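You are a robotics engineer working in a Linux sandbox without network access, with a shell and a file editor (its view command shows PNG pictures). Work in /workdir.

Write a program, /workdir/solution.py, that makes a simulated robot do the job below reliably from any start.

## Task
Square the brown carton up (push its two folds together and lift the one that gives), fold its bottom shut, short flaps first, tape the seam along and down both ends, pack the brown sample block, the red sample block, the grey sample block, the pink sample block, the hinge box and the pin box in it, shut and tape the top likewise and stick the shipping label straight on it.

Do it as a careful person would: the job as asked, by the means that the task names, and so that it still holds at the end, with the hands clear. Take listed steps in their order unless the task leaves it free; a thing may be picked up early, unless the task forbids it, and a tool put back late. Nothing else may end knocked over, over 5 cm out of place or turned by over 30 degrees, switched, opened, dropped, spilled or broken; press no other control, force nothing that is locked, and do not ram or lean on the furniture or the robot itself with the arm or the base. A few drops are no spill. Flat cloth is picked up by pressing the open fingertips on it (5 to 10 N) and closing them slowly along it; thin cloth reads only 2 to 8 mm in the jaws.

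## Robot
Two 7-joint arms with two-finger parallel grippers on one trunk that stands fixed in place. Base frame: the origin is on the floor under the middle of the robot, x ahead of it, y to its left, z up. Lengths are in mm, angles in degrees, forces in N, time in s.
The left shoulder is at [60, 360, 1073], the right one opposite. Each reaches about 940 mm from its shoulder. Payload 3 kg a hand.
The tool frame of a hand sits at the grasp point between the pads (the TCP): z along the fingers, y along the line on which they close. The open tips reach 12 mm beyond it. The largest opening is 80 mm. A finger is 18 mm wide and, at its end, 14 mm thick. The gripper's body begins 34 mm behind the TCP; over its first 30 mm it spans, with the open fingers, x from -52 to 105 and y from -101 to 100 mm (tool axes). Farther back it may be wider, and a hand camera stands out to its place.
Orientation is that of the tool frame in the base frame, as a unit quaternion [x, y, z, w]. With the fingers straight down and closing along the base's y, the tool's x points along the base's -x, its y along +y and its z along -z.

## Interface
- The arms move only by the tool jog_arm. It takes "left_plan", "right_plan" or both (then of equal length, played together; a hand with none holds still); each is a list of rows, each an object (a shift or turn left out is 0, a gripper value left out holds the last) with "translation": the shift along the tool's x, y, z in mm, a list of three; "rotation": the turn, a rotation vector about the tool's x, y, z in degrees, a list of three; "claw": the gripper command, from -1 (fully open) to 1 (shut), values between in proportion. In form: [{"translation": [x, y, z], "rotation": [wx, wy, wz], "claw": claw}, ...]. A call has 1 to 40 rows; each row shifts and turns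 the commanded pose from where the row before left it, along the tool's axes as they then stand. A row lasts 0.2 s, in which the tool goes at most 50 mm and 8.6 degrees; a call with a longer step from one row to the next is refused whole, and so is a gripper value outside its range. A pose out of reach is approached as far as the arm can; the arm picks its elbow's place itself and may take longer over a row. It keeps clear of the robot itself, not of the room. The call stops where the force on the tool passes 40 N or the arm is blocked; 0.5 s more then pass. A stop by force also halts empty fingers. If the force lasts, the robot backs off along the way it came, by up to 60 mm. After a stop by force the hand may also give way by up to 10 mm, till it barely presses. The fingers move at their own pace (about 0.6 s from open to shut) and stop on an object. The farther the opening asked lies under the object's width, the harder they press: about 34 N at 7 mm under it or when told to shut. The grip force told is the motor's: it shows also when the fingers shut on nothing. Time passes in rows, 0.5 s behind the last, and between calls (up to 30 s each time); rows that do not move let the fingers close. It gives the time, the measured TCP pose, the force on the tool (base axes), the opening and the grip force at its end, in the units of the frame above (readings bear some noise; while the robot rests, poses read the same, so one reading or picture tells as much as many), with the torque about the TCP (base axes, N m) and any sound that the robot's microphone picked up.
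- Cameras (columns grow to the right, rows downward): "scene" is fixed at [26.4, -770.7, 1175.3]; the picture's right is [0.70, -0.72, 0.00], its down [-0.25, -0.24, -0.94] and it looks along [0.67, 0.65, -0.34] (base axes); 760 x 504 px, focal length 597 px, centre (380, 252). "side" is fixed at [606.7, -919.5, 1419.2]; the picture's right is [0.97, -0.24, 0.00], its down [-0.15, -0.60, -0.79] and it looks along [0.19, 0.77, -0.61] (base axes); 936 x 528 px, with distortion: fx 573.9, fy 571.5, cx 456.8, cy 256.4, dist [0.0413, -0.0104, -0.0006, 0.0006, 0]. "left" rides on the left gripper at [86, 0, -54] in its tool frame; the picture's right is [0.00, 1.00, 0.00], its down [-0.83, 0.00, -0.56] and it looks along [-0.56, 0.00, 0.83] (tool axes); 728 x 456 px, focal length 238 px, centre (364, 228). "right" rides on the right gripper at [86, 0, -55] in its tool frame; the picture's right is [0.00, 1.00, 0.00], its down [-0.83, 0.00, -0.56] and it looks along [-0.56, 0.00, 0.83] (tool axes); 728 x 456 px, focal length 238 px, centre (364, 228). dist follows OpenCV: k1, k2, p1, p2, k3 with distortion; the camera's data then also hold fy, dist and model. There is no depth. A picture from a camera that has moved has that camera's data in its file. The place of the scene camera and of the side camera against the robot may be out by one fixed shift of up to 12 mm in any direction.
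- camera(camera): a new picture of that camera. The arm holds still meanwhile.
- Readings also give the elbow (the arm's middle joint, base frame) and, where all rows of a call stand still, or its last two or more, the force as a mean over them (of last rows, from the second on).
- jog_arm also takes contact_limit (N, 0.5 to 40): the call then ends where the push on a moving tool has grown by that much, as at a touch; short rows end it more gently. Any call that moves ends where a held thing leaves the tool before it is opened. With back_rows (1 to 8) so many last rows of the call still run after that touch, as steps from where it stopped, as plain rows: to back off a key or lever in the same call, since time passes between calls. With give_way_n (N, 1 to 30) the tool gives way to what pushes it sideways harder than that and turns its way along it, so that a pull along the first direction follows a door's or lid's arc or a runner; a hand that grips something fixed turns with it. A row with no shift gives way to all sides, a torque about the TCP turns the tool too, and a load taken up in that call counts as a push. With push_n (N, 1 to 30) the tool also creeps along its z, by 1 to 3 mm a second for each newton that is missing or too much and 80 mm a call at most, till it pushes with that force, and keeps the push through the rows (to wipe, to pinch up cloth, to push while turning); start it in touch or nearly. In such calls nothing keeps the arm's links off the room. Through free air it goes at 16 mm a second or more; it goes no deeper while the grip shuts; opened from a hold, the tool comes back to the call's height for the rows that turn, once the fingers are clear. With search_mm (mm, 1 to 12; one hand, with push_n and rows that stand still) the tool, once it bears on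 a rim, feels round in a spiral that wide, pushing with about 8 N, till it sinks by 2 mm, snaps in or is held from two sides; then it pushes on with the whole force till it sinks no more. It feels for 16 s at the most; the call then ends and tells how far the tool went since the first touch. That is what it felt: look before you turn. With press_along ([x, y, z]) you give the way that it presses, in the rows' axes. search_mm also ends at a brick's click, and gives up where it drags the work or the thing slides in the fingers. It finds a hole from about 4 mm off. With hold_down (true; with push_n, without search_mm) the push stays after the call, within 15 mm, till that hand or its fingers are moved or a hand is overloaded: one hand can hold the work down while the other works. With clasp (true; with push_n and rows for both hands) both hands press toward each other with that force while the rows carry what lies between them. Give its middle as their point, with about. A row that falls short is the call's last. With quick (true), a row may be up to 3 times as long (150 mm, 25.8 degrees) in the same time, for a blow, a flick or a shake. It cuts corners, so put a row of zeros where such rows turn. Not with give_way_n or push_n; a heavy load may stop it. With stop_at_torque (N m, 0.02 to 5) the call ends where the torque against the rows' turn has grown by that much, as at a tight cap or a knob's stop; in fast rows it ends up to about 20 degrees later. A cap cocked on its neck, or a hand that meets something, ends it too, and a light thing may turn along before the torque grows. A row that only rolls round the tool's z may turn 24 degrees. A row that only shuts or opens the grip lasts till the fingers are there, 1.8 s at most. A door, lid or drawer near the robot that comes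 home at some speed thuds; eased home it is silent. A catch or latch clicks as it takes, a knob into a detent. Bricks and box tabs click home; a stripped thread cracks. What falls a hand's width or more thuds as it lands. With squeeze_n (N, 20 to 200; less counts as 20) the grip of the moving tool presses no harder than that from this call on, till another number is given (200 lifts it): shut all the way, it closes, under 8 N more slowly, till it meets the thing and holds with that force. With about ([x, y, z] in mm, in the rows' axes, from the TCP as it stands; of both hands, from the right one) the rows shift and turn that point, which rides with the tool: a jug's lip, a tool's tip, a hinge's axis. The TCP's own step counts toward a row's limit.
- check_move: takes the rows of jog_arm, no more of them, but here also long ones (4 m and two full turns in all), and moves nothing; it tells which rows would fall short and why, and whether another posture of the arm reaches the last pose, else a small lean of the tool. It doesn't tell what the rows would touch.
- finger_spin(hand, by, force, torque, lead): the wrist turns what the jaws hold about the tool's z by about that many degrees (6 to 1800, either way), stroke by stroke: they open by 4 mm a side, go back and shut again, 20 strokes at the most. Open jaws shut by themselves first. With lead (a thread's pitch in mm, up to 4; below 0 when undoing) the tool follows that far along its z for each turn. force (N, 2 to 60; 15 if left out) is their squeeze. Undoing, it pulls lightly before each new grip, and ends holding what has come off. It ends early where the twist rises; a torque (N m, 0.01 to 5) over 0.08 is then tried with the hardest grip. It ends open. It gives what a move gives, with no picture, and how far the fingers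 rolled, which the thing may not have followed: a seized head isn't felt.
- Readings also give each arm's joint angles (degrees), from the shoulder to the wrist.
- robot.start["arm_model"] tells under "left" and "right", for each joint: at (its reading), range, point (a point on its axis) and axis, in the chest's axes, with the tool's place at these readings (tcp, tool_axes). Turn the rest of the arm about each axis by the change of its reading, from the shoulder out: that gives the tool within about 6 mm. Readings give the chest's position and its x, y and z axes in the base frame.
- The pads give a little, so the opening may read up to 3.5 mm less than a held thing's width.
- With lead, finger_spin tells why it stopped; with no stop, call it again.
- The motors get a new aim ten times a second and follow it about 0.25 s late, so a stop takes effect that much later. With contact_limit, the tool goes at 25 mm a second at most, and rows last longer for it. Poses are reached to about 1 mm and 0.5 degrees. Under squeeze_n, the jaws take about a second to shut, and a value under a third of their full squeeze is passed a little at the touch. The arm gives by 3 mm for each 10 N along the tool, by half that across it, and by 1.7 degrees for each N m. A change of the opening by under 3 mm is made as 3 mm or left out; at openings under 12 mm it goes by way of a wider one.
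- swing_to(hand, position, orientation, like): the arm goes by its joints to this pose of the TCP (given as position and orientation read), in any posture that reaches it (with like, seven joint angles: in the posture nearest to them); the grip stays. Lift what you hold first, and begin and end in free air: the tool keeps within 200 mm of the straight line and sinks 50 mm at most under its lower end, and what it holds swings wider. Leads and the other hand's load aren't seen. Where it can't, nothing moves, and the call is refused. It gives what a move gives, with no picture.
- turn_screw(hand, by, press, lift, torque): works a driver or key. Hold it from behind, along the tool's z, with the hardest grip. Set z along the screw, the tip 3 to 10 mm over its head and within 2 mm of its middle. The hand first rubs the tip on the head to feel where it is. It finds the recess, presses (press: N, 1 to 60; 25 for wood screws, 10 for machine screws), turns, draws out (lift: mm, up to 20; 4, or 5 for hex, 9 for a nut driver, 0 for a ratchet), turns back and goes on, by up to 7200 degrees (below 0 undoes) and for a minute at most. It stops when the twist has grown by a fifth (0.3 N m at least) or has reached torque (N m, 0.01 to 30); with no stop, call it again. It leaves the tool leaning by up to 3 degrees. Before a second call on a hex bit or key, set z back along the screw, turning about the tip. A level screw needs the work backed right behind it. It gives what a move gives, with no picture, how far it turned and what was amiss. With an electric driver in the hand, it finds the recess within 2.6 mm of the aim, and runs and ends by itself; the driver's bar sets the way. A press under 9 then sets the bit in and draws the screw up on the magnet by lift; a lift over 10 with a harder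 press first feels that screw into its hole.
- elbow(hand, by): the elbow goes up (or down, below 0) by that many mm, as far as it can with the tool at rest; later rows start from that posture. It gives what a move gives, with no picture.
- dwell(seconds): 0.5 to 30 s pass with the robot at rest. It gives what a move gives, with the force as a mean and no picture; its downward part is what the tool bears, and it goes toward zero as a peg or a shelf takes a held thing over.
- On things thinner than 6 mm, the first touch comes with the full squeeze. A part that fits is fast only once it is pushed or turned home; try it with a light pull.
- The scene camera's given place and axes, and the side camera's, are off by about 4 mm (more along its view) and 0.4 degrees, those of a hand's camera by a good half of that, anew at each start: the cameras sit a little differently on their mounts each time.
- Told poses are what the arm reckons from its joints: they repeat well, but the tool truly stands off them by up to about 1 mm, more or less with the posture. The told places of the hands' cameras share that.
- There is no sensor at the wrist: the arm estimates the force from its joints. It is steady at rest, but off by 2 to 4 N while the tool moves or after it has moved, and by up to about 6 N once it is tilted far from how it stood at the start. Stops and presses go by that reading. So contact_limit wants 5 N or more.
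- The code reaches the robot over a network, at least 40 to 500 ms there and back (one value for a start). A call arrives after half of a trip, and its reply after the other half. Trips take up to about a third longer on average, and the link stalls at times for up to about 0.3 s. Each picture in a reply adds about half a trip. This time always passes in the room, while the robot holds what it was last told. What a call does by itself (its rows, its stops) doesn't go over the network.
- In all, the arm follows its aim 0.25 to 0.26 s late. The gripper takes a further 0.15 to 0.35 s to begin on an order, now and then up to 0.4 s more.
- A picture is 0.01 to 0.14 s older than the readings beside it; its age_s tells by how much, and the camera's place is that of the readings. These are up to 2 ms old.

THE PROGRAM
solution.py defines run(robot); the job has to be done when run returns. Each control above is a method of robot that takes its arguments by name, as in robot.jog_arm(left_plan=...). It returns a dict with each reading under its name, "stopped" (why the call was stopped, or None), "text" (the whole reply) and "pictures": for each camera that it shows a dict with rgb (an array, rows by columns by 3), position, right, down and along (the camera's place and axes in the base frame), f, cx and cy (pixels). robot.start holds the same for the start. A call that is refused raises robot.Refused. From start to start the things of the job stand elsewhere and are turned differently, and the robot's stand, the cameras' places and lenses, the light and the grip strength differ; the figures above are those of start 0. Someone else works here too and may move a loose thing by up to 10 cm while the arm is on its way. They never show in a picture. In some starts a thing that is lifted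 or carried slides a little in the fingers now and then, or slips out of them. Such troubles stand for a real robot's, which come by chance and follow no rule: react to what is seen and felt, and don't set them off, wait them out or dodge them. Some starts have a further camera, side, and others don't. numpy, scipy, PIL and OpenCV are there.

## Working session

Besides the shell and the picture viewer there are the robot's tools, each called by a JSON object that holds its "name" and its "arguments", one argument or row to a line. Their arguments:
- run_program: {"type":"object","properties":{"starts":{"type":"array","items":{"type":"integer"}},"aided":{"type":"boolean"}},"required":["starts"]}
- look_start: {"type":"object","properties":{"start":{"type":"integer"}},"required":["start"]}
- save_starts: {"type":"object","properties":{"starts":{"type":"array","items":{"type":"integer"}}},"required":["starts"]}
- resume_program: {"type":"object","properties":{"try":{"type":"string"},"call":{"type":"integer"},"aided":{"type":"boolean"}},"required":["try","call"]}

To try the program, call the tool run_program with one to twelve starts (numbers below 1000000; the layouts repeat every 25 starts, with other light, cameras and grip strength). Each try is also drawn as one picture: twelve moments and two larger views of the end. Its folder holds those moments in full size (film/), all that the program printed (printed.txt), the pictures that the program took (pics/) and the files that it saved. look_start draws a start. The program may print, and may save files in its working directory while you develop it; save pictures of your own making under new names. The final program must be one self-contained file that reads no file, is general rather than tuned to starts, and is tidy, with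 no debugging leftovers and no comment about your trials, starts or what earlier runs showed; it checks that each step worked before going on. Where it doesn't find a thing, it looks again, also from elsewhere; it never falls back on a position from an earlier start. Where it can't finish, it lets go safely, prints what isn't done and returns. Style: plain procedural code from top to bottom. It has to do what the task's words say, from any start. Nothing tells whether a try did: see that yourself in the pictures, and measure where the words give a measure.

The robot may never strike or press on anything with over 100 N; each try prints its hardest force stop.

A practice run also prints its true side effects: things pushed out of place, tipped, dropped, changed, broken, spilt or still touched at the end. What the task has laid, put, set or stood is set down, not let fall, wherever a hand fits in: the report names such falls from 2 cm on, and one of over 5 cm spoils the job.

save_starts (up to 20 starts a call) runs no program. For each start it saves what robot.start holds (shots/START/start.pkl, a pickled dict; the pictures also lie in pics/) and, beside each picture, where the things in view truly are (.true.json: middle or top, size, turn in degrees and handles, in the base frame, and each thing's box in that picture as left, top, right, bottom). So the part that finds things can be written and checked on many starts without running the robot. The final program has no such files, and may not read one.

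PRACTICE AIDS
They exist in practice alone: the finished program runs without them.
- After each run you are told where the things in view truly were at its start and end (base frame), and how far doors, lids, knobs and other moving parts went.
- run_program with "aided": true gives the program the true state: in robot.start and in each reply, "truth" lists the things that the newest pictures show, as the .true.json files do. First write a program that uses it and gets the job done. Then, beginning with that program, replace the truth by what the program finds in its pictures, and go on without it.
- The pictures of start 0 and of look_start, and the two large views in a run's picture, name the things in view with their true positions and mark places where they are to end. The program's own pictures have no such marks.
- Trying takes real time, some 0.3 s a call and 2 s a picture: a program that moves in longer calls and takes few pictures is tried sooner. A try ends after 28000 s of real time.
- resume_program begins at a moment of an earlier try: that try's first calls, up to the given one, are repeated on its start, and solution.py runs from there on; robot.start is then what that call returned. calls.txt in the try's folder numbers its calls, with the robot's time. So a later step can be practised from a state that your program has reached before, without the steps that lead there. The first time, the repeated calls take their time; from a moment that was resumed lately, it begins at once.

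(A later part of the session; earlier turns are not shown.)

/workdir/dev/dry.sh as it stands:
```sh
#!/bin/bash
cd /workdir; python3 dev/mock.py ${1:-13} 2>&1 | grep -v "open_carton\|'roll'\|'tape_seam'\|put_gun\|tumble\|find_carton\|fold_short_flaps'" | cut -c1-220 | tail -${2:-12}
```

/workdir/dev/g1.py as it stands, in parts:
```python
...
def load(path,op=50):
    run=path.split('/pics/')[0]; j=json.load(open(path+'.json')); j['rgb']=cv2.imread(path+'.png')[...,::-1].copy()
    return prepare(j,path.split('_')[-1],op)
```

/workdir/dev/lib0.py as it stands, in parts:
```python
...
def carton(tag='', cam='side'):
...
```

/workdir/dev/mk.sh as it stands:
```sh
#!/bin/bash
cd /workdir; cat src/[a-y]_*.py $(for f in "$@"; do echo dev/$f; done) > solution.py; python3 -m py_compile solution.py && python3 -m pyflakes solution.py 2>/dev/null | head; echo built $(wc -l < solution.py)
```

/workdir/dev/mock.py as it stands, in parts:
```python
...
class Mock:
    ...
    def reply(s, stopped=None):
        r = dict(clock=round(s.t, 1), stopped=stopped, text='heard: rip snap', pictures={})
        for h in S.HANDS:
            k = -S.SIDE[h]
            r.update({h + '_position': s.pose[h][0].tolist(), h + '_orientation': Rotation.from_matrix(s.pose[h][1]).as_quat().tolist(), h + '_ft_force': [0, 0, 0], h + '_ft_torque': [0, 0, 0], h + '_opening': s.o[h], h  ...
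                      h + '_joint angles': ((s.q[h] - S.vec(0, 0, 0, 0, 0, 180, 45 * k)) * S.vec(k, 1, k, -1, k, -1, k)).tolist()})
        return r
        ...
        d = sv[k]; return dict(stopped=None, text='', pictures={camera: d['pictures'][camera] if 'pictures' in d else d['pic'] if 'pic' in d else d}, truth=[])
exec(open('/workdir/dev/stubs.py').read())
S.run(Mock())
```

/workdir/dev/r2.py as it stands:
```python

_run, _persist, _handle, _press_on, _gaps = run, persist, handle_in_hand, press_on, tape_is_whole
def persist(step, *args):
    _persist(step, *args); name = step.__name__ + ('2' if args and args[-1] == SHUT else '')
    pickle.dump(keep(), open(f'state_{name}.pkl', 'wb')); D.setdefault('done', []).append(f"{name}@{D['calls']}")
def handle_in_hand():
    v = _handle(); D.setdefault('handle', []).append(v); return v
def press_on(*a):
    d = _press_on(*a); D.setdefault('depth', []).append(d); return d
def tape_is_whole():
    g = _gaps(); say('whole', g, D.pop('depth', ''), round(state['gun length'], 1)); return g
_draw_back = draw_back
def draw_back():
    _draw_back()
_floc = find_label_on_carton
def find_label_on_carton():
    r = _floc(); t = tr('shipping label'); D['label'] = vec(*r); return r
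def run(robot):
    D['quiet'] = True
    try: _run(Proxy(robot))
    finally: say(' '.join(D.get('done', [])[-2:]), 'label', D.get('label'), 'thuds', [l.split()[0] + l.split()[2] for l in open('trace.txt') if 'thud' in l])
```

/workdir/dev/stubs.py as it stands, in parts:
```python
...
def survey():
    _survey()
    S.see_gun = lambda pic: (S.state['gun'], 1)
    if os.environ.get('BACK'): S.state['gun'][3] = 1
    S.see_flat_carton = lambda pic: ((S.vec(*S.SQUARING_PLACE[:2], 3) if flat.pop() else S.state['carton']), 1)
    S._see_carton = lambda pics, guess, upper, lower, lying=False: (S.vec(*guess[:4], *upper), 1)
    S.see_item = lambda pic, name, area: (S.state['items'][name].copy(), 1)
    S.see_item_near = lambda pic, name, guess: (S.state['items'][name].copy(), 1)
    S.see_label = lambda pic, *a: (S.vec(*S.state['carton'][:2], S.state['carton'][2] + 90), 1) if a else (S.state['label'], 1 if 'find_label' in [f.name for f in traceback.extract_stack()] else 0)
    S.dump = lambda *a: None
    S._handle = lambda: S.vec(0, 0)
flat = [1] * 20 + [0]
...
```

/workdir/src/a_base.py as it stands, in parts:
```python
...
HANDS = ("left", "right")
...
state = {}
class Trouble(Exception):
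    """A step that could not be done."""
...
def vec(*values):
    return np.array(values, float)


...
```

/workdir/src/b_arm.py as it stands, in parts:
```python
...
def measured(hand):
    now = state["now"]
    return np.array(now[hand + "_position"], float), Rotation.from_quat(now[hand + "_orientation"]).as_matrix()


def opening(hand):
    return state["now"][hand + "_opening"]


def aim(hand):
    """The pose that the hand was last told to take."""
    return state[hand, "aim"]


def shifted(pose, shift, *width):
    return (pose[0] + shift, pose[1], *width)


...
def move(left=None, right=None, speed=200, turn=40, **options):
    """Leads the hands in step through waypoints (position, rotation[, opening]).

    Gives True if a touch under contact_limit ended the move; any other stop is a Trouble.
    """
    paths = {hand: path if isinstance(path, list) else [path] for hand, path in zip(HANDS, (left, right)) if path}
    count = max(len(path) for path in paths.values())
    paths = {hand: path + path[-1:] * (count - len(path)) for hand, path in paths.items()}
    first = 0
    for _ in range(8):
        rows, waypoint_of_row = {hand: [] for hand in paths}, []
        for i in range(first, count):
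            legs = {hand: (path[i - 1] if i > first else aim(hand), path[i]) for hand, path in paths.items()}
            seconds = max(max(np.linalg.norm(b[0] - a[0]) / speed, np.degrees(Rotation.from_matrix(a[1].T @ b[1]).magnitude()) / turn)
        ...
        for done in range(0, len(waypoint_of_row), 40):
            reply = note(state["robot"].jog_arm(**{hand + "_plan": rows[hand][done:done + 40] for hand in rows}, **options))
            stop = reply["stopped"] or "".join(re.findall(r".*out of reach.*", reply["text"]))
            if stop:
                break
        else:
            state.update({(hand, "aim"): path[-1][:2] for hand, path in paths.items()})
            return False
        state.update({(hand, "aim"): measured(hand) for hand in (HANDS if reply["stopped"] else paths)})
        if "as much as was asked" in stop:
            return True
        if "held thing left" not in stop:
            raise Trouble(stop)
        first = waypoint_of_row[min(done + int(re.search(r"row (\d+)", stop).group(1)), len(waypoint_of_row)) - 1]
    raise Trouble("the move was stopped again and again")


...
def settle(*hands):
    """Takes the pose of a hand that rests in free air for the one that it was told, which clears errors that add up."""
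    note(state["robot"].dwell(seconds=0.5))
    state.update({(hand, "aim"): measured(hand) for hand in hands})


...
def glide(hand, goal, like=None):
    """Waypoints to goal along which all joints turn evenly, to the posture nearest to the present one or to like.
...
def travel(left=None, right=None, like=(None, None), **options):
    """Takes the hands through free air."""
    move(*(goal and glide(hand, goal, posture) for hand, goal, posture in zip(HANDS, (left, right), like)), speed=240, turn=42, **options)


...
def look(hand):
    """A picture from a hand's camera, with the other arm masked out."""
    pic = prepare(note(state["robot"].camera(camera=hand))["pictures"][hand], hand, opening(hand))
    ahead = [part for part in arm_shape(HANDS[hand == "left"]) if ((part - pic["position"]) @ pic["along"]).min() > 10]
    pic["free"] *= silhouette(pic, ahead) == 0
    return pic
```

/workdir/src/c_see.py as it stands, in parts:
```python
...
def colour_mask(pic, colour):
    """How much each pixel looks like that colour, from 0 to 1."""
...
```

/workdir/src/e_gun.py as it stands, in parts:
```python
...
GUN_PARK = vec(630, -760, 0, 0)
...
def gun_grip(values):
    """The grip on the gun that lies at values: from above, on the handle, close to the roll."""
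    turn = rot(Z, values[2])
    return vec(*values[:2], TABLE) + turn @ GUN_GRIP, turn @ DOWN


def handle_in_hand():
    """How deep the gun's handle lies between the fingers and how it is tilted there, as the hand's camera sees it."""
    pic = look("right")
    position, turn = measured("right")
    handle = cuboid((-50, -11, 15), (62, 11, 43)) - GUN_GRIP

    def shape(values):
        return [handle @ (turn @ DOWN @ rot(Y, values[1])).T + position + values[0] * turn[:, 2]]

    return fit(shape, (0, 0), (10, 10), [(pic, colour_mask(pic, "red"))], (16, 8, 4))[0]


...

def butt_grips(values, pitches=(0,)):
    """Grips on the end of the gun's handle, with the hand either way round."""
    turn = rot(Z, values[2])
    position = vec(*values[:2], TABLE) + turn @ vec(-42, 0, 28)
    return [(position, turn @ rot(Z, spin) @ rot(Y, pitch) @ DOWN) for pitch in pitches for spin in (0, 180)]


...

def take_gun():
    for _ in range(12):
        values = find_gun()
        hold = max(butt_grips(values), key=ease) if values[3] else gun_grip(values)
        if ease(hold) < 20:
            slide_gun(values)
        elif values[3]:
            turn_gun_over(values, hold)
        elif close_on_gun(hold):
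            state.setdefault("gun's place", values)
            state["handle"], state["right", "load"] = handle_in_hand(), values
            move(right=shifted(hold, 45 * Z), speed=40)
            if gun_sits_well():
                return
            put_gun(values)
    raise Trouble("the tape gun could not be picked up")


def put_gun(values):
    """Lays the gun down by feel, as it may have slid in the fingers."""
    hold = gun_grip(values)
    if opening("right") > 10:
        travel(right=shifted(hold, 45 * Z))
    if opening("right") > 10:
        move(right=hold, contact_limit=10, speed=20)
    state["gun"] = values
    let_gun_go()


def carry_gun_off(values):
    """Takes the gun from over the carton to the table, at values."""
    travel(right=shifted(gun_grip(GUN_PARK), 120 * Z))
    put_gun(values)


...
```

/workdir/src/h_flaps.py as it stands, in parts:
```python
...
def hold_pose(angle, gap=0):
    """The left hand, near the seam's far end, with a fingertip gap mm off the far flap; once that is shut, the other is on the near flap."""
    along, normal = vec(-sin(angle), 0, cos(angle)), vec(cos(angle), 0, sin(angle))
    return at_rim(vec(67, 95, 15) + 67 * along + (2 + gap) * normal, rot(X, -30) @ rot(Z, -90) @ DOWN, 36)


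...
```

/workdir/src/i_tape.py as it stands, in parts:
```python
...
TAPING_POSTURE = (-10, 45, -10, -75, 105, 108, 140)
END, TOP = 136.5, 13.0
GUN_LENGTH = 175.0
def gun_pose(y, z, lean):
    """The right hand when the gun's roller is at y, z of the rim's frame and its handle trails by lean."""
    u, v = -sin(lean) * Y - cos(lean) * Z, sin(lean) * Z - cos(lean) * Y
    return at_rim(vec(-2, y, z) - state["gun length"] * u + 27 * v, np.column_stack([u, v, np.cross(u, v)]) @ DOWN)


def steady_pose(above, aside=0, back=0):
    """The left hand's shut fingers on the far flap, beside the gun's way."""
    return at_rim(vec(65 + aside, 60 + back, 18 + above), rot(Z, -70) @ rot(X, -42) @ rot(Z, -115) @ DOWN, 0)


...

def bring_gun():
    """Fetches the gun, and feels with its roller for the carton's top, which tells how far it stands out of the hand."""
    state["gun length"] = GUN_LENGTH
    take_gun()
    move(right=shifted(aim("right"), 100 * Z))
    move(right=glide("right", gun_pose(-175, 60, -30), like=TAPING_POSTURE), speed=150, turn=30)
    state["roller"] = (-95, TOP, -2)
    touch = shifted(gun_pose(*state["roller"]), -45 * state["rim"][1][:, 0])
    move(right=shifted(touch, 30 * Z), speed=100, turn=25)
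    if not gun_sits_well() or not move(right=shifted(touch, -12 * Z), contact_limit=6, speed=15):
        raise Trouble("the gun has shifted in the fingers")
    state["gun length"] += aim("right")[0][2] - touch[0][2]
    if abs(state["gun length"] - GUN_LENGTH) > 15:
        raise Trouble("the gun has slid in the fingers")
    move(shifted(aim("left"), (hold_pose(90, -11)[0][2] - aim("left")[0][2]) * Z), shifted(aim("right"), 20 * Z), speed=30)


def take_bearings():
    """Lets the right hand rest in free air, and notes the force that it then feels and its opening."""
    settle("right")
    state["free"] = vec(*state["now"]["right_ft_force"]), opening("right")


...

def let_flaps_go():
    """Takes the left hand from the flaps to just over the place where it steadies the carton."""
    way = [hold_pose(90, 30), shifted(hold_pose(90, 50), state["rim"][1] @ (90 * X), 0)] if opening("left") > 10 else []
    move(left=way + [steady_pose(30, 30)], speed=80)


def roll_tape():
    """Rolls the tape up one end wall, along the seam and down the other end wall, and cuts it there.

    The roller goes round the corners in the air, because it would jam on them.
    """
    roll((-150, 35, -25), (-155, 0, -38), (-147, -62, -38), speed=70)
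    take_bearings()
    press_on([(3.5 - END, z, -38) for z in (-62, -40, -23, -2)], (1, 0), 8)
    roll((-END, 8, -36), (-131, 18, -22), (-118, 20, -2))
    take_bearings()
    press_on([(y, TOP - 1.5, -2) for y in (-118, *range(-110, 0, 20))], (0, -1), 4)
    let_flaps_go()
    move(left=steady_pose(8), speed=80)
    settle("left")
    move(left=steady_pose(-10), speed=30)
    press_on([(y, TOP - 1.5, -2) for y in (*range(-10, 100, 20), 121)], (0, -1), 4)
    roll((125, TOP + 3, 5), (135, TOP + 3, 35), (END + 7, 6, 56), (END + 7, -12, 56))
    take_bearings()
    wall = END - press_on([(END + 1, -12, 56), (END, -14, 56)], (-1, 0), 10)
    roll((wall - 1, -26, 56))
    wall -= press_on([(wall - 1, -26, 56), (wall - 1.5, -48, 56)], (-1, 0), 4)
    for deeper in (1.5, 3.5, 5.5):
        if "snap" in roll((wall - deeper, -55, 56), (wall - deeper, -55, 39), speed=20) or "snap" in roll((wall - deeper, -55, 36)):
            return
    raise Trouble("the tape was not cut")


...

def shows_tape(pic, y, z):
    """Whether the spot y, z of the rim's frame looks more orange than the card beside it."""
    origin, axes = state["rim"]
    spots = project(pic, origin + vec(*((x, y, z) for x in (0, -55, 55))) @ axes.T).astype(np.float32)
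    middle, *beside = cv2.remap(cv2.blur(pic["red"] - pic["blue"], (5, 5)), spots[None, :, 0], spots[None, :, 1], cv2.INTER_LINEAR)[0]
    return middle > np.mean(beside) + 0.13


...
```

```bash
cd /workdir && python3 - <<'EOF'
def sub(p, old, new, n=1):
    s=open(p).read(); assert s.count(old)>=1, (p, old); open(p,'w').write(s.replace(old,new) if n==0 else s.replace(old,new,n))
def between(p, a, b, new):
    s=open(p).read(); i=s.index(a); j=s.index(b, i) if b else len(s); open(p,'w').write(s[:i]+new+s[j:])

# move(): the idle hand keeps its press
sub('src/b_arm.py','''    Gives True if a touch under contact_limit ended the move; any other stop is a Trouble.
    """''','''    Gives True if a touch under contact_limit ended the move; any other stop is a Trouble.
    A stop also takes the press off a hand that holds something down, so that hand is then told its pose again.
    """''')
sub('src/b_arm.py','''        state.update({(hand, "aim"): measured(hand) for hand in (HANDS if reply["stopped"] else paths)})
        if "as much as was asked" in stop:
            return True
        if "held thing left" not in stop:
            raise Trouble(stop)
''','''        eased = {hand: aim(hand) for hand in HANDS if hand not in paths and np.linalg.norm(aim(hand)[0] - measured(hand)[0]) > 2}
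        state.update({(hand, "aim"): measured(hand) for hand in (HANDS if reply["stopped"] else paths)})
        touched = "as much as was asked" in stop
        if not touched and "held thing left" not in stop:
            raise Trouble(stop)
        if eased:
            move(**eased, speed=30)
        if touched:
            return True
''')

between('src/e_gun.py','def handle_in_hand','def butt_grips','''def handle_width():
    """How wide the gun's handle shows in the hand's camera, which changes if the gun swings or slides in the fingers."""
    return (colour_mask(look("right"), "red")[5:40, 230:500] > 0.5).sum(1).mean()


def gun_sits_well():
    return 17 < opening("right") < 24 and abs(handle_width() - state["handle"]) < 0.13 * state["handle"]


def carry_gun(goal, like=None):
    """Takes the gun through free air, gently, since it swings in the fingers at a jolt."""
    move(right=glide("right", goal, like), speed=90, turn=18)


''')
sub('src/e_gun.py','def take_gun():','def take_gun(lift):')
sub('src/e_gun.py','state["handle"], state["right", "load"] = handle_in_hand(), values\n            move(right=shifted(hold, 45 * Z), speed=40)','state["handle"], state["right", "load"] = handle_width(), values\n            move(right=shifted(hold, lift * Z), speed=40)')
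sub('src/e_gun.py','        travel(right=shifted(hold, 45 * Z))','        carry_gun(shifted(hold, 45 * Z))')
sub('src/e_gun.py','    travel(right=shifted(gun_grip(GUN_PARK), 120 * Z))','    carry_gun(shifted(gun_grip(GUN_PARK), 120 * Z))')
sub('src/e_gun.py','        take_gun()\n        put_gun(goal)','        take_gun(45)\n        put_gun(goal)')

between('src/i_tape.py','def bring_gun','def take_bearings','''def feel_gun_length():
    """Feels with the roller for the carton's top, which tells how far it stands out of the hand. Tells whether that is as it should be."""
    state["roller"] = (-95, TOP, -2)
    touch = shifted(gun_pose(*state["roller"]), -45 * state["rim"][1][:, 0])
    move(right=shifted(touch, 30 * Z), speed=90, turn=18)
    if not gun_sits_well() or not move(right=shifted(touch, -12 * Z), contact_limit=6, speed=15):
        return False
    state["gun length"] += aim("right")[0][2] - touch[0][2]
    move(right=shifted(aim("right"), 20 * Z), speed=30)
    return abs(state["gun length"] - GUN_LENGTH) < 15


def bring_gun():
    """Fetches the gun; if it shifts in the fingers on the way, lays it down and takes it anew."""
    for _ in range(5):
        state["gun length"] = GUN_LENGTH
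        take_gun(145)
        carry_gun(gun_pose(-175, 60, -30), TAPING_POSTURE)
        if gun_sits_well() and feel_gun_length():
            return
        lift_gun_off()
        carry_gun_off(GUN_PARK)
    raise Trouble("the gun keeps shifting in the fingers")


''')
between('src/i_tape.py','def let_flaps_go','def roll_tape','''def steady_carton():
    """Takes the left hand from the seam, which the tape now holds, to the far flap, and presses that."""
    move(left=[hold_pose(90, 30), shifted(hold_pose(90, 50), state["rim"][1] @ (90 * X), 0), steady_pose(30, 30)], speed=80)
    move(left=steady_pose(8), speed=80)
    settle("left")
    move(left=steady_pose(-10), speed=30)


''')
sub('src/i_tape.py','''    let_flaps_go()
    move(left=steady_pose(8), speed=80)
    settle("left")
    move(left=steady_pose(-10), speed=30)
    press_on(''','''    steady_carton()
    press_on(''')
between('src/i_tape.py','def draw_back','def shows_tape','''def lift_gun_off():
    """Takes the gun off the carton, wherever its roller is on it."""
    if state["roller"] is not None:
        (y, z, lean), state["roller"] = state["roller"], None
        if abs(y) > 125:
            y = 172 * np.sign(y)
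            move(right=gun_pose(y, z + 2, lean), speed=50)
        move(right=[gun_pose(y, 60, np.clip(lean, -30, 20)), gun_pose(min(y, -60), 90, 0)], speed=90, turn=18)


def draw_back():
    """Takes the left hand and the gun off the carton."""
    if opening("left") > 10:
        move(left=[hold_pose(90, 30), shifted(hold_pose(90, 100), state["rim"][1] @ (70 * Y))], speed=80)
    else:
        move(left=steady_pose(30, 30), speed=80)
    move(left=steady_pose(170, 190, 200), speed=120)
    lift_gun_off()


''')
sub('dev/r2.py','persist, handle_in_hand,','persist, handle_width,')
sub('dev/r2.py','def handle_in_hand():','def handle_width():')
sub('dev/stubs.py','S._handle = lambda: S.vec(0, 0)','S._handle = lambda: 150')
EOF
grep -n "handle_in_hand\|let_flaps_go\|take_gun" -r src dev/r2.py dev/stubs.py dev/mock.py
```

```text
src/e_gun.py:96:def take_gun(lift):
src/e_gun.py:136:        take_gun(45)
src/i_tape.py:46:        take_gun(145)
dev/stubs.py:22:    return 22 if 'take_gun' in names else 0
```

```bash
cd /workdir && sed -i 's/gun_pose(min(y, -60), 90, 0)/gun_pose(np.clip(y, -110, -60), 90, 0)/' src/i_tape.py && bash dev/mk.sh dbg.py r2.py && bash dev/dry.sh 13; cat runs/078_start14/printed.txt | cut -c1-250; cat runs/078_start15/printed.txt | cut -c1-250
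```

```text
built 1851
   WARN ('carry_gun', 741) right jump [-19.  46.  -1. -68.  86. 113. 124.] -> [-36.  49.  27. -69.  69. 123. 128.] at [ 879. -486. 1082.]
tape_seam: the gun keeps shifting in the fingers
tape_seam: the gun keeps shifting in the fingers
tape_seam: the gun keeps shifting in the fingers
tape_seam: the gun keeps shifting in the fingers
Stopped, because it went wrong four times. Not done: tape the bottom, lay the tape gun aside again, turn the carton over, pack it, carry it to the taping place, fold the top's short flaps, fold the top's long flaps, tape
[507 1280s] fold_short_flaps@79 fold_long_flaps@86 label None thuds []
[194 423s] whole False [0, 0, 0, 4, 0] 168.4
tape_seam: the tape has a gap
[280 610s] whole True [0, 0, 0, 2, 0] 167.5
[556 1206s] whole True [0, 0, 0, 4, 0] 169.3
The carton is packed, taped and labelled.
[604 1320s] press_label@602 put_gun_back@604 label [-40.3  -3.4  -1.8] thuds []
[158 332s] whole True [0, 0, 0, 4, 0] 173.5
tape_seam: the tape does not hold the flaps
tape_seam: the tape does not hold the flaps
[615 1212s] whole True [0, 0, 0, 6, 0, 0, 2, 0, 6, 0, 0, 0, 0, 6, 0] 172.8
The carton is packed, taped and labelled.
[663 1315s] press_label@661 put_gun_back@663 label [-39.8   2.2   0.8] thuds []
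```

```bash
cd /workdir && awk '$1>=386 && $1<=475' runs/078_start15/trace.txt | grep -v "find_gun\|close_on\|settle" | sed -e 's/ T\[[^]]*\]//g; s/ q\[[^]]*\]//g' | cut -c1-150
```

```text
386 747.4 hold_flaps_shut [638, -175, 979] F[1.0, 0.3, -0.8] o36.0 | [684, -364, 973] F[-1.8, -0.9, -1.5] o0.0  
388 750.5 hold_flaps_shut [631, -181, 911] F[0.8, 0.1, 0.2] o36.1 | [693, -356, 905] F[-2.3, -1.3, -1.2] o0.0  
389 753.8 hold_flaps_shut [720, -328, 860] F[-7.7, -2.5, 13.6] o0.0  
390 757.0 hold_flaps_shut [615, -198, 859] F[-0.8, 2.3, 14.8] o35.8  
391 759.4 hold_flaps_shut [749, -356, 962] F[-1.3, -1.2, -2.4] o0.0  
392 761.4 hold_flaps_shut [689, -435, 1045] F[-1.9, 0.8, -0.4] o0.0  
402 776.1 take_gun [693, -761, 815] F[-1.0, -1.0, -4.5] o22.0  
404 777.5 bring_gun [693, -761, 914] F[-1.1, 0.3, -5.4] o22.0  
405 785.6 bring_gun [908, -448, 1043] F[-2.7, -3.7, -7.6] o22.0  
406 788.2 bring_gun [758, -381, 1061] F[0.7, -3.5, -6.2] o22.0  
408 791.7 bring_gun [758, -381, 1029] F[-2.6, -2.6, -3.4] o22.0 stopped in row 14 (right hand): the force on the tool changed by as much as was asked;
409 793.1 bring_gun [615, -198, 859] F[-2.9, 6.1, 15.7] o36.1 | [758, -381, 1048] F[-0.9, -2.6, -6.9] o22.0  
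410 797.8 roll [899, -440, 902] F[-2.4, -3.4, -7.5] o22.0  
412 800.9 roll [889, -434, 924] F[3.9, -7.5, -8.1] o22.3  heard: rip, snap, rip
413 802.3 roll [889, -434, 941] F[2.9, -7.4, -7.0] o22.3  heard: rip
414 803.9 roll [889, -434, 962] F[3.7, -6.8, -5.7] o22.3  heard: rip
415 809.6 roll [804, -361, 1035] F[-3.8, -3.2, -6.9] o22.0  
417 812.1 roll [799, -356, 1029] F[-1.5, -3.7, -1.9] o22.0  heard: rip
418 813.7 roll [784, -343, 1029] F[-1.4, -4.5, -2.0] o22.0  heard: rip
419 815.3 roll [768, -331, 1029] F[-2.7, -3.5, 0.6] o22.0  heard: rip
420 817.0 roll [752, -318, 1029] F[1.1, -4.2, 0.7] o22.0  heard: rip
421 818.6 roll [737, -305, 1029] F[-2.1, -4.6, 1.2] o22.0  heard: rip
422 820.2 roll [722, -292, 1029] F[-2.9, -5.8, 3.1] o22.0  heard: rip
423 825.1 let_flaps_go [705, -151, 891] F[1.3, -0.5, -0.8] o0.0  
424 826.3 roll_tape [686, -174, 870] F[0.2, -0.4, 0.3] o0.0  
426 828.7 roll_tape [686, -174, 859] F[-4.2, 2.9, 14.9] o0.0  
427 830.3 roll [706, -279, 1029] F[0.2, -3.3, 3.2] o22.0  heard: rip
428 832.0 roll [691, -267, 1029] F[0.3, -3.9, 2.2] o22.0  heard: rip
429 833.6 roll [676, -254, 1029] F[-1.5, -4.1, 2.2] o22.0  heard: rip
430 835.2 roll [661, -241, 1029] F[-1.1, -4.1, 7.3] o22.0  heard: rip
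431 836.8 roll [645, -228, 1029] F[-0.8, -5.5, 7.6] o22.0  heard: rip
432 838.8 roll [621, -208, 1026] F[-1.9, -4.2, -2.7] o22.0  heard: rip
433 847.1 roll [480, -91, 948] F[-2.3, -0.8, -6.0] o22.0  
435 849.4 roll [485, -95, 950] F[-2.9, -1.6, -4.9] o22.0  
436 850.5 roll [488, -96, 950] F[-1.8, -1.4, -8.2] o22.0  
437 851.5 roll [488, -97, 950] F[-2.2, -1.7, -6.2] o22.0  
438 852.5 roll [489, -98, 950] F[-4.8, -1.5, -6.6] o22.0  heard: rip
439 853.9 roll [490, -98, 938] F[-7.0, 0.8, -5.6] o22.0  
440 855.6 roll [490, -98, 916] F[-7.0, 1.0, -5.1] o22.0  heard: rip, snap, rip
441 859.2 roll [521, -125, 941] F[-5.0, 0.1, -8.4] o22.0  heard: snap
442 860.6 let_flaps_go [704, -152, 892] F[0.6, -3.4, -1.1] o0.0  
443 863.9 draw_back [655, 99, 1033] F[1.4, -1.3, -0.8] o0.0  
444 865.5 draw_back [490, -98, 943] F[-3.0, -2.4, -9.6] o22.0  
445 869.9 draw_back [755, -320, 1108] F[-3.4, -4.7, -9.2] o22.0  
446 876.1 carry_gun_off [692, -760, 891] F[-3.2, 0.1, -6.4] o22.0  
447 878.0 put_gun [812, -606, 816] F[-1.2, -1.2, -3.6] o22.0  
448 881.1 put_gun [812, -606, 771] F[-2.2, -0.6, -2.4] o22.0  
449 882.3 let_gun_go [812, -606, 771] F[-4.8, -1.0, 0.9] o50.0  
450 883.8 let_gun_go [813, -607, 890] F[-0.3, 0.3, -0.4] o50.0  
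451 887.0 find_carton [627, -29, 1057] F[0.2, 0.0, -0.8] o0.0 | [625, -498, 1057] F[-0.3, 0.0, -1.9] o50.0  
454 889.1 back_off [627, -28, 1080] F[0.5, 0.0, -1.0] o0.0  
455 890.4 back_off [625, -498, 1080] F[-0.7, 2.3, -1.4] o50.0  
457 893.1 find_carton [627, -23, 1059] F[1.5, -0.5, -0.8] o0.0 | [628, -495, 1057] F[-0.8, -0.8, 0.9] o50.0  
460 896.5 hold_flaps_shut [626, -195, 949] F[0.7, -0.1, -1.2] o36.0 | [737, -321, 936] F[-1.0, 0.4, -2.0] o0.0  
462 899.8 hold_flaps_shut [624, -197, 875] F[0.0, -0.3, -1.3] o36.0 | [736, -321, 864] F[-1.7, -0.2, -0.9] o0.0  
463 902.0 hold_flaps_shut [736, -321, 860] F[-4.3, 2.0, 11.4] o0.0  
464 904.4 hold_flaps_shut [622, -199, 859] F[-2.3, 3.8, 15.0] o36.0  
465 907.0 hold_flaps_shut [767, -346, 962] F[1.0, -1.4, -2.5] o0.0  
466 909.8 hold_flaps_shut [714, -429, 1045] F[-0.3, 0.1, -0.3] o0.0  
```

```bash
cd /workdir && grep -n "bring_gun" dev/mock.py; ls runs/078_start15/*.pkl | tr '\n' ' '; python3 - <<'EOF'
import pickle,glob,numpy as np
np.set_printoptions(precision=1,suppress=True,linewidth=200)
for f in sorted(glob.glob('/workdir/runs/078_start15/carton*.pkl')):
    if int(f[-7:-4])<380: continue
    d=pickle.load(open(f,'rb')); print(f[-7:-4],d['v'],round(d['q'],2),' '.join(f"{''.join(w[0] for w in n.split()[2:])}{t['now']:.0f}" for n,t in sorted(d['truth'].items()) if 'now' in t))
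EOF
grep -h "snap" runs/07[78]_start*/trace.txt | grep -c "rip, snap, rip"; for r in runs/07[78]_start*; do echo $r $(grep "snap" $r/trace.txt | sed -e 's/ .*heard: /:/; s/, /,/g' | tr '\n' ' '); done
```

```text
40:        if o.get('contact_limit') and any(f.name == 'bring_gun' and 'gun_sits_well() or' in f.line for f in traceback.extract_stack()):
runs/078_start15/carton050.pkl runs/078_start15/carton063.pkl runs/078_start15/carton074.pkl runs/078_start15/carton081.pkl runs/078_start15/carton088.pkl runs/078_start15/carton097.pkl runs/078_start15/carton155.pkl runs/078_start15/carton186.pkl runs/078_start15/carton360.pkl runs/078_start15/carton371.pkl runs/078_start15/carton378.pkl runs/078_start15/carton385.pkl runs/078_start15/carton394.pkl runs/078_start15/carton453.pkl runs/078_start15/carton459.pkl runs/078_start15/carton468.pkl runs/078_start15/carton528.pkl runs/078_start15/carton534.pkl runs/078_start15/carton544.pkl runs/078_start15/carton553.pkl runs/078_start15/carton612.pkl runs/078_start15/carton625.pkl runs/078_start15/carton640.pkl runs/078_start15/carton651.pkl runs/078_start15/carton661.pkl runs/078_start15/state_carry_by_flaps2.pkl runs/078_start15/state_carry_to_labelling_place.pkl runs/078_start15/state_clear_carton_area.pkl runs/078_start15/state_fold_long_flaps.pkl runs/078_start15/state_fold_long_flaps2.pkl runs/078_start15/state_fold_short_flaps.pkl runs/078_start15/state_fold_short_flaps2.pkl runs/078_start15/state_lay_label.pkl runs/078_start15/state_open_carton.pkl runs/078_start15/state_pack_items.pkl runs/078_start15/state_park_gun.pkl runs/078_start15/state_press_label.pkl runs/078_start15/state_put_gun_back.pkl runs/078_start15/state_square_carton.pkl runs/078_start15/state_stand_carton.pkl runs/078_start15/state_survey.pkl runs/078_start15/state_take_label.pkl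 runs/078_start15/state_tape_seam.pkl runs/078_start15/state_tape_seam2.pkl runs/078_start15/state_turn_carton_over.pkl 385 [ 683.9 -263.    46.6   92.7   44.4   37.4   90.   108. ] 0.95 bbf90 btf42 bw92 fbf90 ftf36 lbf90 ltf91 lw88 rbf90 rtf90 rw88
394 [ 689.8 -262.8   50.1   92.2  106.    92.1   90.    90. ] 0.6 bbf90 btf90 bw92 fbf90 ftf90 lbf90 ltf91 lw88 rbf90 rtf90 rw88
453 [ 696.4 -259.    50.7   93.    79.7  105.8   90.    87.5] 0.9 bbf90 btf90 bw92 fbf90 ftf90 lbf90 ltf91 lw88 rbf90 rtf90 rw88
459 [ 696.6 -258.8   50.8   93.    80.   104.6   88.3   89.1] 0.91 bbf90 btf90 bw92 fbf90 ftf90 lbf90 ltf91 lw88 rbf90 rtf90 rw88
468 [ 696.3 -262.7   51.5   92.6  100.6   94.2   91.3   90. ] 0.62 bbf90 btf90 bw92 fbf90 ftf90 lbf90 ltf91 lw88 rbf90 rtf90 rw88
528 [ 705.6 -256.9   53.4   93.1   78.6  117.4   90.    81.9] 0.9 bbf90 btf90 bw92 fbf90 ftf90 lbf90 ltf91 lw88 rbf90 rtf90 rw88
534 [ 705.3 -256.8   53.5   93.    78.3  120.4   90.    90. ] 0.9 bbf90 btf90 bw92 fbf90 ftf90 lbf90 ltf91 lw88 rbf90 rtf90 rw88
544 [ 683.2 -270.7   48.6   92.8   83.1   88.9   90.    90. ] 0.9 bbf90 btf90 bw92 fbf90 ftf90 lbf90 ltf91 lw88 rbf90 rtf90 rw88
553 [ 683.2 -274.    49.5   92.3  102.6  108.4   84.5   90. ] 0.63 bbf90 btf90 bw92 fbf90 ftf90 lbf90 ltf91 lw88 rbf90 rtf90 rw88
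612 [ 690.9 -269.7   50.8   93.1   80.8  109.6   90.    87.2] 0.91 bbf90 btf90 bw92 fbf90 ftf90 lbf90 ltf91 lw88 rbf90 rtf90 rw88
625 [ 625.6 -318.2   35.8   92.5   88.9   89.1   90.    90. ] 0.95 bbf90 btf90 bw92 fbf90 ftf90 lbf90 ltf91 lw88 rbf90 rtf90 rw88
640 [ 624.2 -320.1   36.4   92.5  109.2   95.2  120.1   90. ] 0.82 bbf90 btf90 bw92 fbf90 ftf90 lbf90 ltf91 lw88 rbf90 rtf90 rw88
651 [ 624.6 -316.2   35.7   92.6   89.3   88.3   90.    90. ] 0.9 bbf90 btf90 bw92 fbf90 ftf90 lbf90 ltf91 lw88 rbf90 rtf90 rw88
661 [ 624.7 -316.2   35.7   92.6   89.3   88.7   90.    90. ] 0.9 bbf90 btf90 bw92 fbf90 ftf90 lbf90 ltf91 lw88 rbf90 rtf90 rw88
23
runs/077_start0 195:snap 432:rip,snap,rip 461:rip,snap,rip 462:rip,snap
runs/077_start1 205:snap 564:rip,snap,rip 593:rip,snap,rip 594:snap
runs/077_start3
runs/077_start4 233:snap 473:rip,snap,rip 501:rip,snap,rip 502:snap
runs/077_start6 142:snap 394:rip,snap,rip 421:rip,snap,rip 422:snap
runs/077_start8 205:snap
runs/078_start10 274:snap
runs/078_start11 216:snap 451:rip,snap,rip 478:snap,rip,snap
runs/078_start12
runs/078_start14 156:snap,rip 179:snap 265:snap 513:rip,snap,rip 540:rip,snap,rip 541:rip,snap
runs/078_start15 143:snap 412:rip,snap,rip 440:rip,snap,rip 441:snap 486:rip,snap,rip 515:rip,snap,rip 516:rip,rip,snap 571:rip,snap,rip 599:rip,snap,rip 600:snap
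runs/078_start2 176:snap 479:rip,snap,rip 509:rip,snap,rip 510:snap
runs/078_start3 280:snap
runs/078_start7 195:snap 431:rip,snap,rip 458:rip,snap,rip 459:rip,rip,snap
runs/078_start8 208:snap 445:rip,snap,rip 473:rip,snap,rip 474:rip,snap
runs/078_start9
```

```bash
cd /workdir; grep -n "snap" runs/078_start7/trace.txt | cut -c1-40; sed -n '/^431 /p;/^458 /p' runs/078_start7/calls.txt | cut -c1-600; ls runs/078_start7
```

```text
161:195 378.9 roll [515, -132, 1026] F[-
360:431 834.9 roll [883, -441, 923] F[3.
387:458 889.8 roll [491, -94, 916] F[-3.
388:459 893.4 roll [522, -121, 941] F[-2
431 834.9 s jog_arm
458 889.8 s jog_arm
calls.txt
carton102.pkl
carton115.pkl
carton126.pkl
carton133.pkl
carton140.pkl
carton149.pkl
carton207.pkl
carton238.pkl
carton379.pkl
carton390.pkl
carton397.pkl
carton404.pkl
carton413.pkl
carton471.pkl
carton484.pkl
carton499.pkl
carton510.pkl
carton520.pkl
film
film.png
pics
printed.txt
solution.py
state_carry_by_flaps2.pkl
state_carry_to_labelling_place.pkl
state_clear_carton_area.pkl
state_fold_long_flaps.pkl
state_fold_long_flaps2.pkl
state_fold_short_flaps.pkl
state_fold_short_flaps2.pkl
state_lay_label.pkl
state_open_carton.pkl
state_pack_items.pkl
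state_park_gun.pkl
state_press_label.pkl
state_put_gun_back.pkl
state_square_carton.pkl
state_stand_carton.pkl
state_survey.pkl
state_take_label.pkl
state_tape_seam.pkl
state_tape_seam2.pkl
state_turn_carton_over.pkl
trace.txt
```

```bash
cd /workdir && python3 - <<'EOF'
import pickle
d=pickle.load(open('/workdir/runs/078_start7/carton471.pkl','rb'))
for n,t in d['truth'].items(): print(n, {k:v for k,v in t.items() if k not in ('name','boxes','box')})
EOF
```

```text
brown carton {'centre': [748.0, -190.0, 792.0], 'size': [240.0, 101.0, 4.0], 'yaw': -39.0, 'tilt': 90, 'foot_top_z': [742.0, 843.0], 'at': 921.8}
sample block {'centre': [667.0, -294.0, 776.0], 'size': [70.0, 48.0, 22.0], 'yaw': 51.0, 'tilt': 0, 'foot_top_z': [765.0, 787.0], 'at': 921.8}
brown carton inside {'top': [694.0, -258.0, 748.0], 'size': [228.0, 158.0], 'yaw': -39.0, 'at': 921.8}
hinge box {'centre': [721.0, -226.0, 803.0], 'size': [72.0, 45.0, 32.0], 'yaw': -129.0, 'tilt': 0, 'foot_top_z': [787.0, 819.0], 'at': 921.8}
pin box {'centre': [668.0, -293.0, 803.0], 'size': [72.0, 45.0, 32.0], 'yaw': -128.0, 'tilt': 0, 'foot_top_z': [787.0, 819.0], 'at': 921.8}
shipping label {'centre': [865.0, -25.0, 815.0], 'size': [76.0, 114.0, 0.0], 'yaw': -90.0, 'tilt': 0, 'foot_top_z': [814.0, 816.0], 'at': 921.8}
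brown carton back bottom flap {'centre': [656.0, -300.0, 742.0], 'handles': [[708.0, -302.0, 742.0]], 'moves': 'turns', 'axis': [0.73, -0.69, 0.0], 'pivot': [627.0, -332.0, 742.0], 'now': 90.2, 'shut_open': [90.0, 0.0], 'at': 768.8}
brown carton right bottom flap {'centre': [745.0, -317.0, 746.0], 'handles': [[736.0, -274.0, 745.0]], 'moves': 'turns', 'axis': [0.63, 0.78, 0.0], 'pivot': [779.0, -344.0, 746.0], 'now': 89.9, 'shut_open': [90.0, 0.0], 'at': 786.6}
brown carton front bottom flap {'centre': [721.0, -224.0, 742.0], 'handles': [[669.0, -227.0, 742.0]], 'moves': 'turns', 'axis': [-0.78, 0.62, 0.0], 'pivot': [748.0, -190.0, 742.0], 'now': 90.0, 'shut_open': [90.0, 0.0], 'at': 895.0}
brown carton back wall {'centre': [645.0, -330.0, 792.0], 'moves': 'turns', 'axis': [0.0, 0.0, -1.0], 'pivot': [740.0, -403.0, 792.0], 'now': 92.3, 'shut_open': [90.0, 0.0], 'at': 921.8}
brown carton left bottom flap {'centre': [636.0, -210.0, 745.0], 'handles': [[647.0, -252.0, 745.0]], 'moves': 'turns', 'axis': [-0.59, -0.81, 0.0], 'pivot': [601.0, -184.0, 746.0], 'now': 89.7, 'shut_open': [90.0, 0.0], 'at': 911.9}
brown carton right wall {'centre': [791.0, -336.0, 792.0], 'moves': 'turns', 'axis': [0.0, 0.0, -1.0], 'pivot': [840.0, -266.0, 792.0], 'now': 87.7, 'shut_open': [90.0, 0.0], 'at': 921.8}
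label feeder {'centre': [891.0, -25.0, 777.0], 'size': [120.0, 118.0, 75.0], 'yaw': -90.0, 'tilt': 0, 'foot_top_z': [740.0, 815.0], 'at': 919.0}
red tape gun {'centre': [733.0, -676.0, 769.0], 'size': [307.0, 125.0, 58.0], 'yaw': 10.0, 'tilt': 0, 'foot_top_z': [740.0, 798.0], 'handles': [[644.0, -710.0, 769.0]], 'at': 919.0}
brown carton right top flap {'centre': [757.0, -310.0, 838.0], 'handles': [[729.0, -290.0, 838.0]], 'moves': 'turns', 'axis': [-0.59, -0.81, 0.0], 'pivot': [791.0, -336.0, 839.0], 'now': 91.2, 'shut_open': [90.0, 0.0], 'at': 921.8}
brown carton back top flap {'centre': [671.0, -296.0, 843.0], 'handles': [[693.0, -269.0, 843.0]], 'moves': 'turns', 'axis': [-0.78, 0.62, 0.0], 'pivot': [645.0, -330.0, 843.0], 'now': 90.3, 'shut_open': [90.0, 0.0], 'at': 921.8}
brown carton left wall {'centre': [601.0, -184.0, 792.0], 'moves': 'turns', 'axis': [0.0, 0.0, -1.0], 'pivot': [552.0, -254.0, 792.0], 'now': 87.7, 'shut_open': [90.0, 0.0], 'at': 921.8}
brown carton left top flap {'centre': [636.0, -210.0, 838.0], 'handles': [[664.0, -230.0, 837.0]], 'moves': 'turns', 'axis': [0.59, 0.81, 0.0], 'pivot': [601.0, -184.0, 839.0], 'now': 91.5, 'shut_open': [90.0, 0.0], 'at': 921.8}
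brown carton front top flap {'centre': [721.0, -224.0, 843.0], 'handles': [[699.0, -251.0, 843.0]], 'moves': 'turns', 'axis': [0.78, -0.62, 0.0], 'pivot': [748.0, -190.0, 843.0], 'now': 90.3, 'shut_open': [90.0, 0.0], 'at': 921.8}
```

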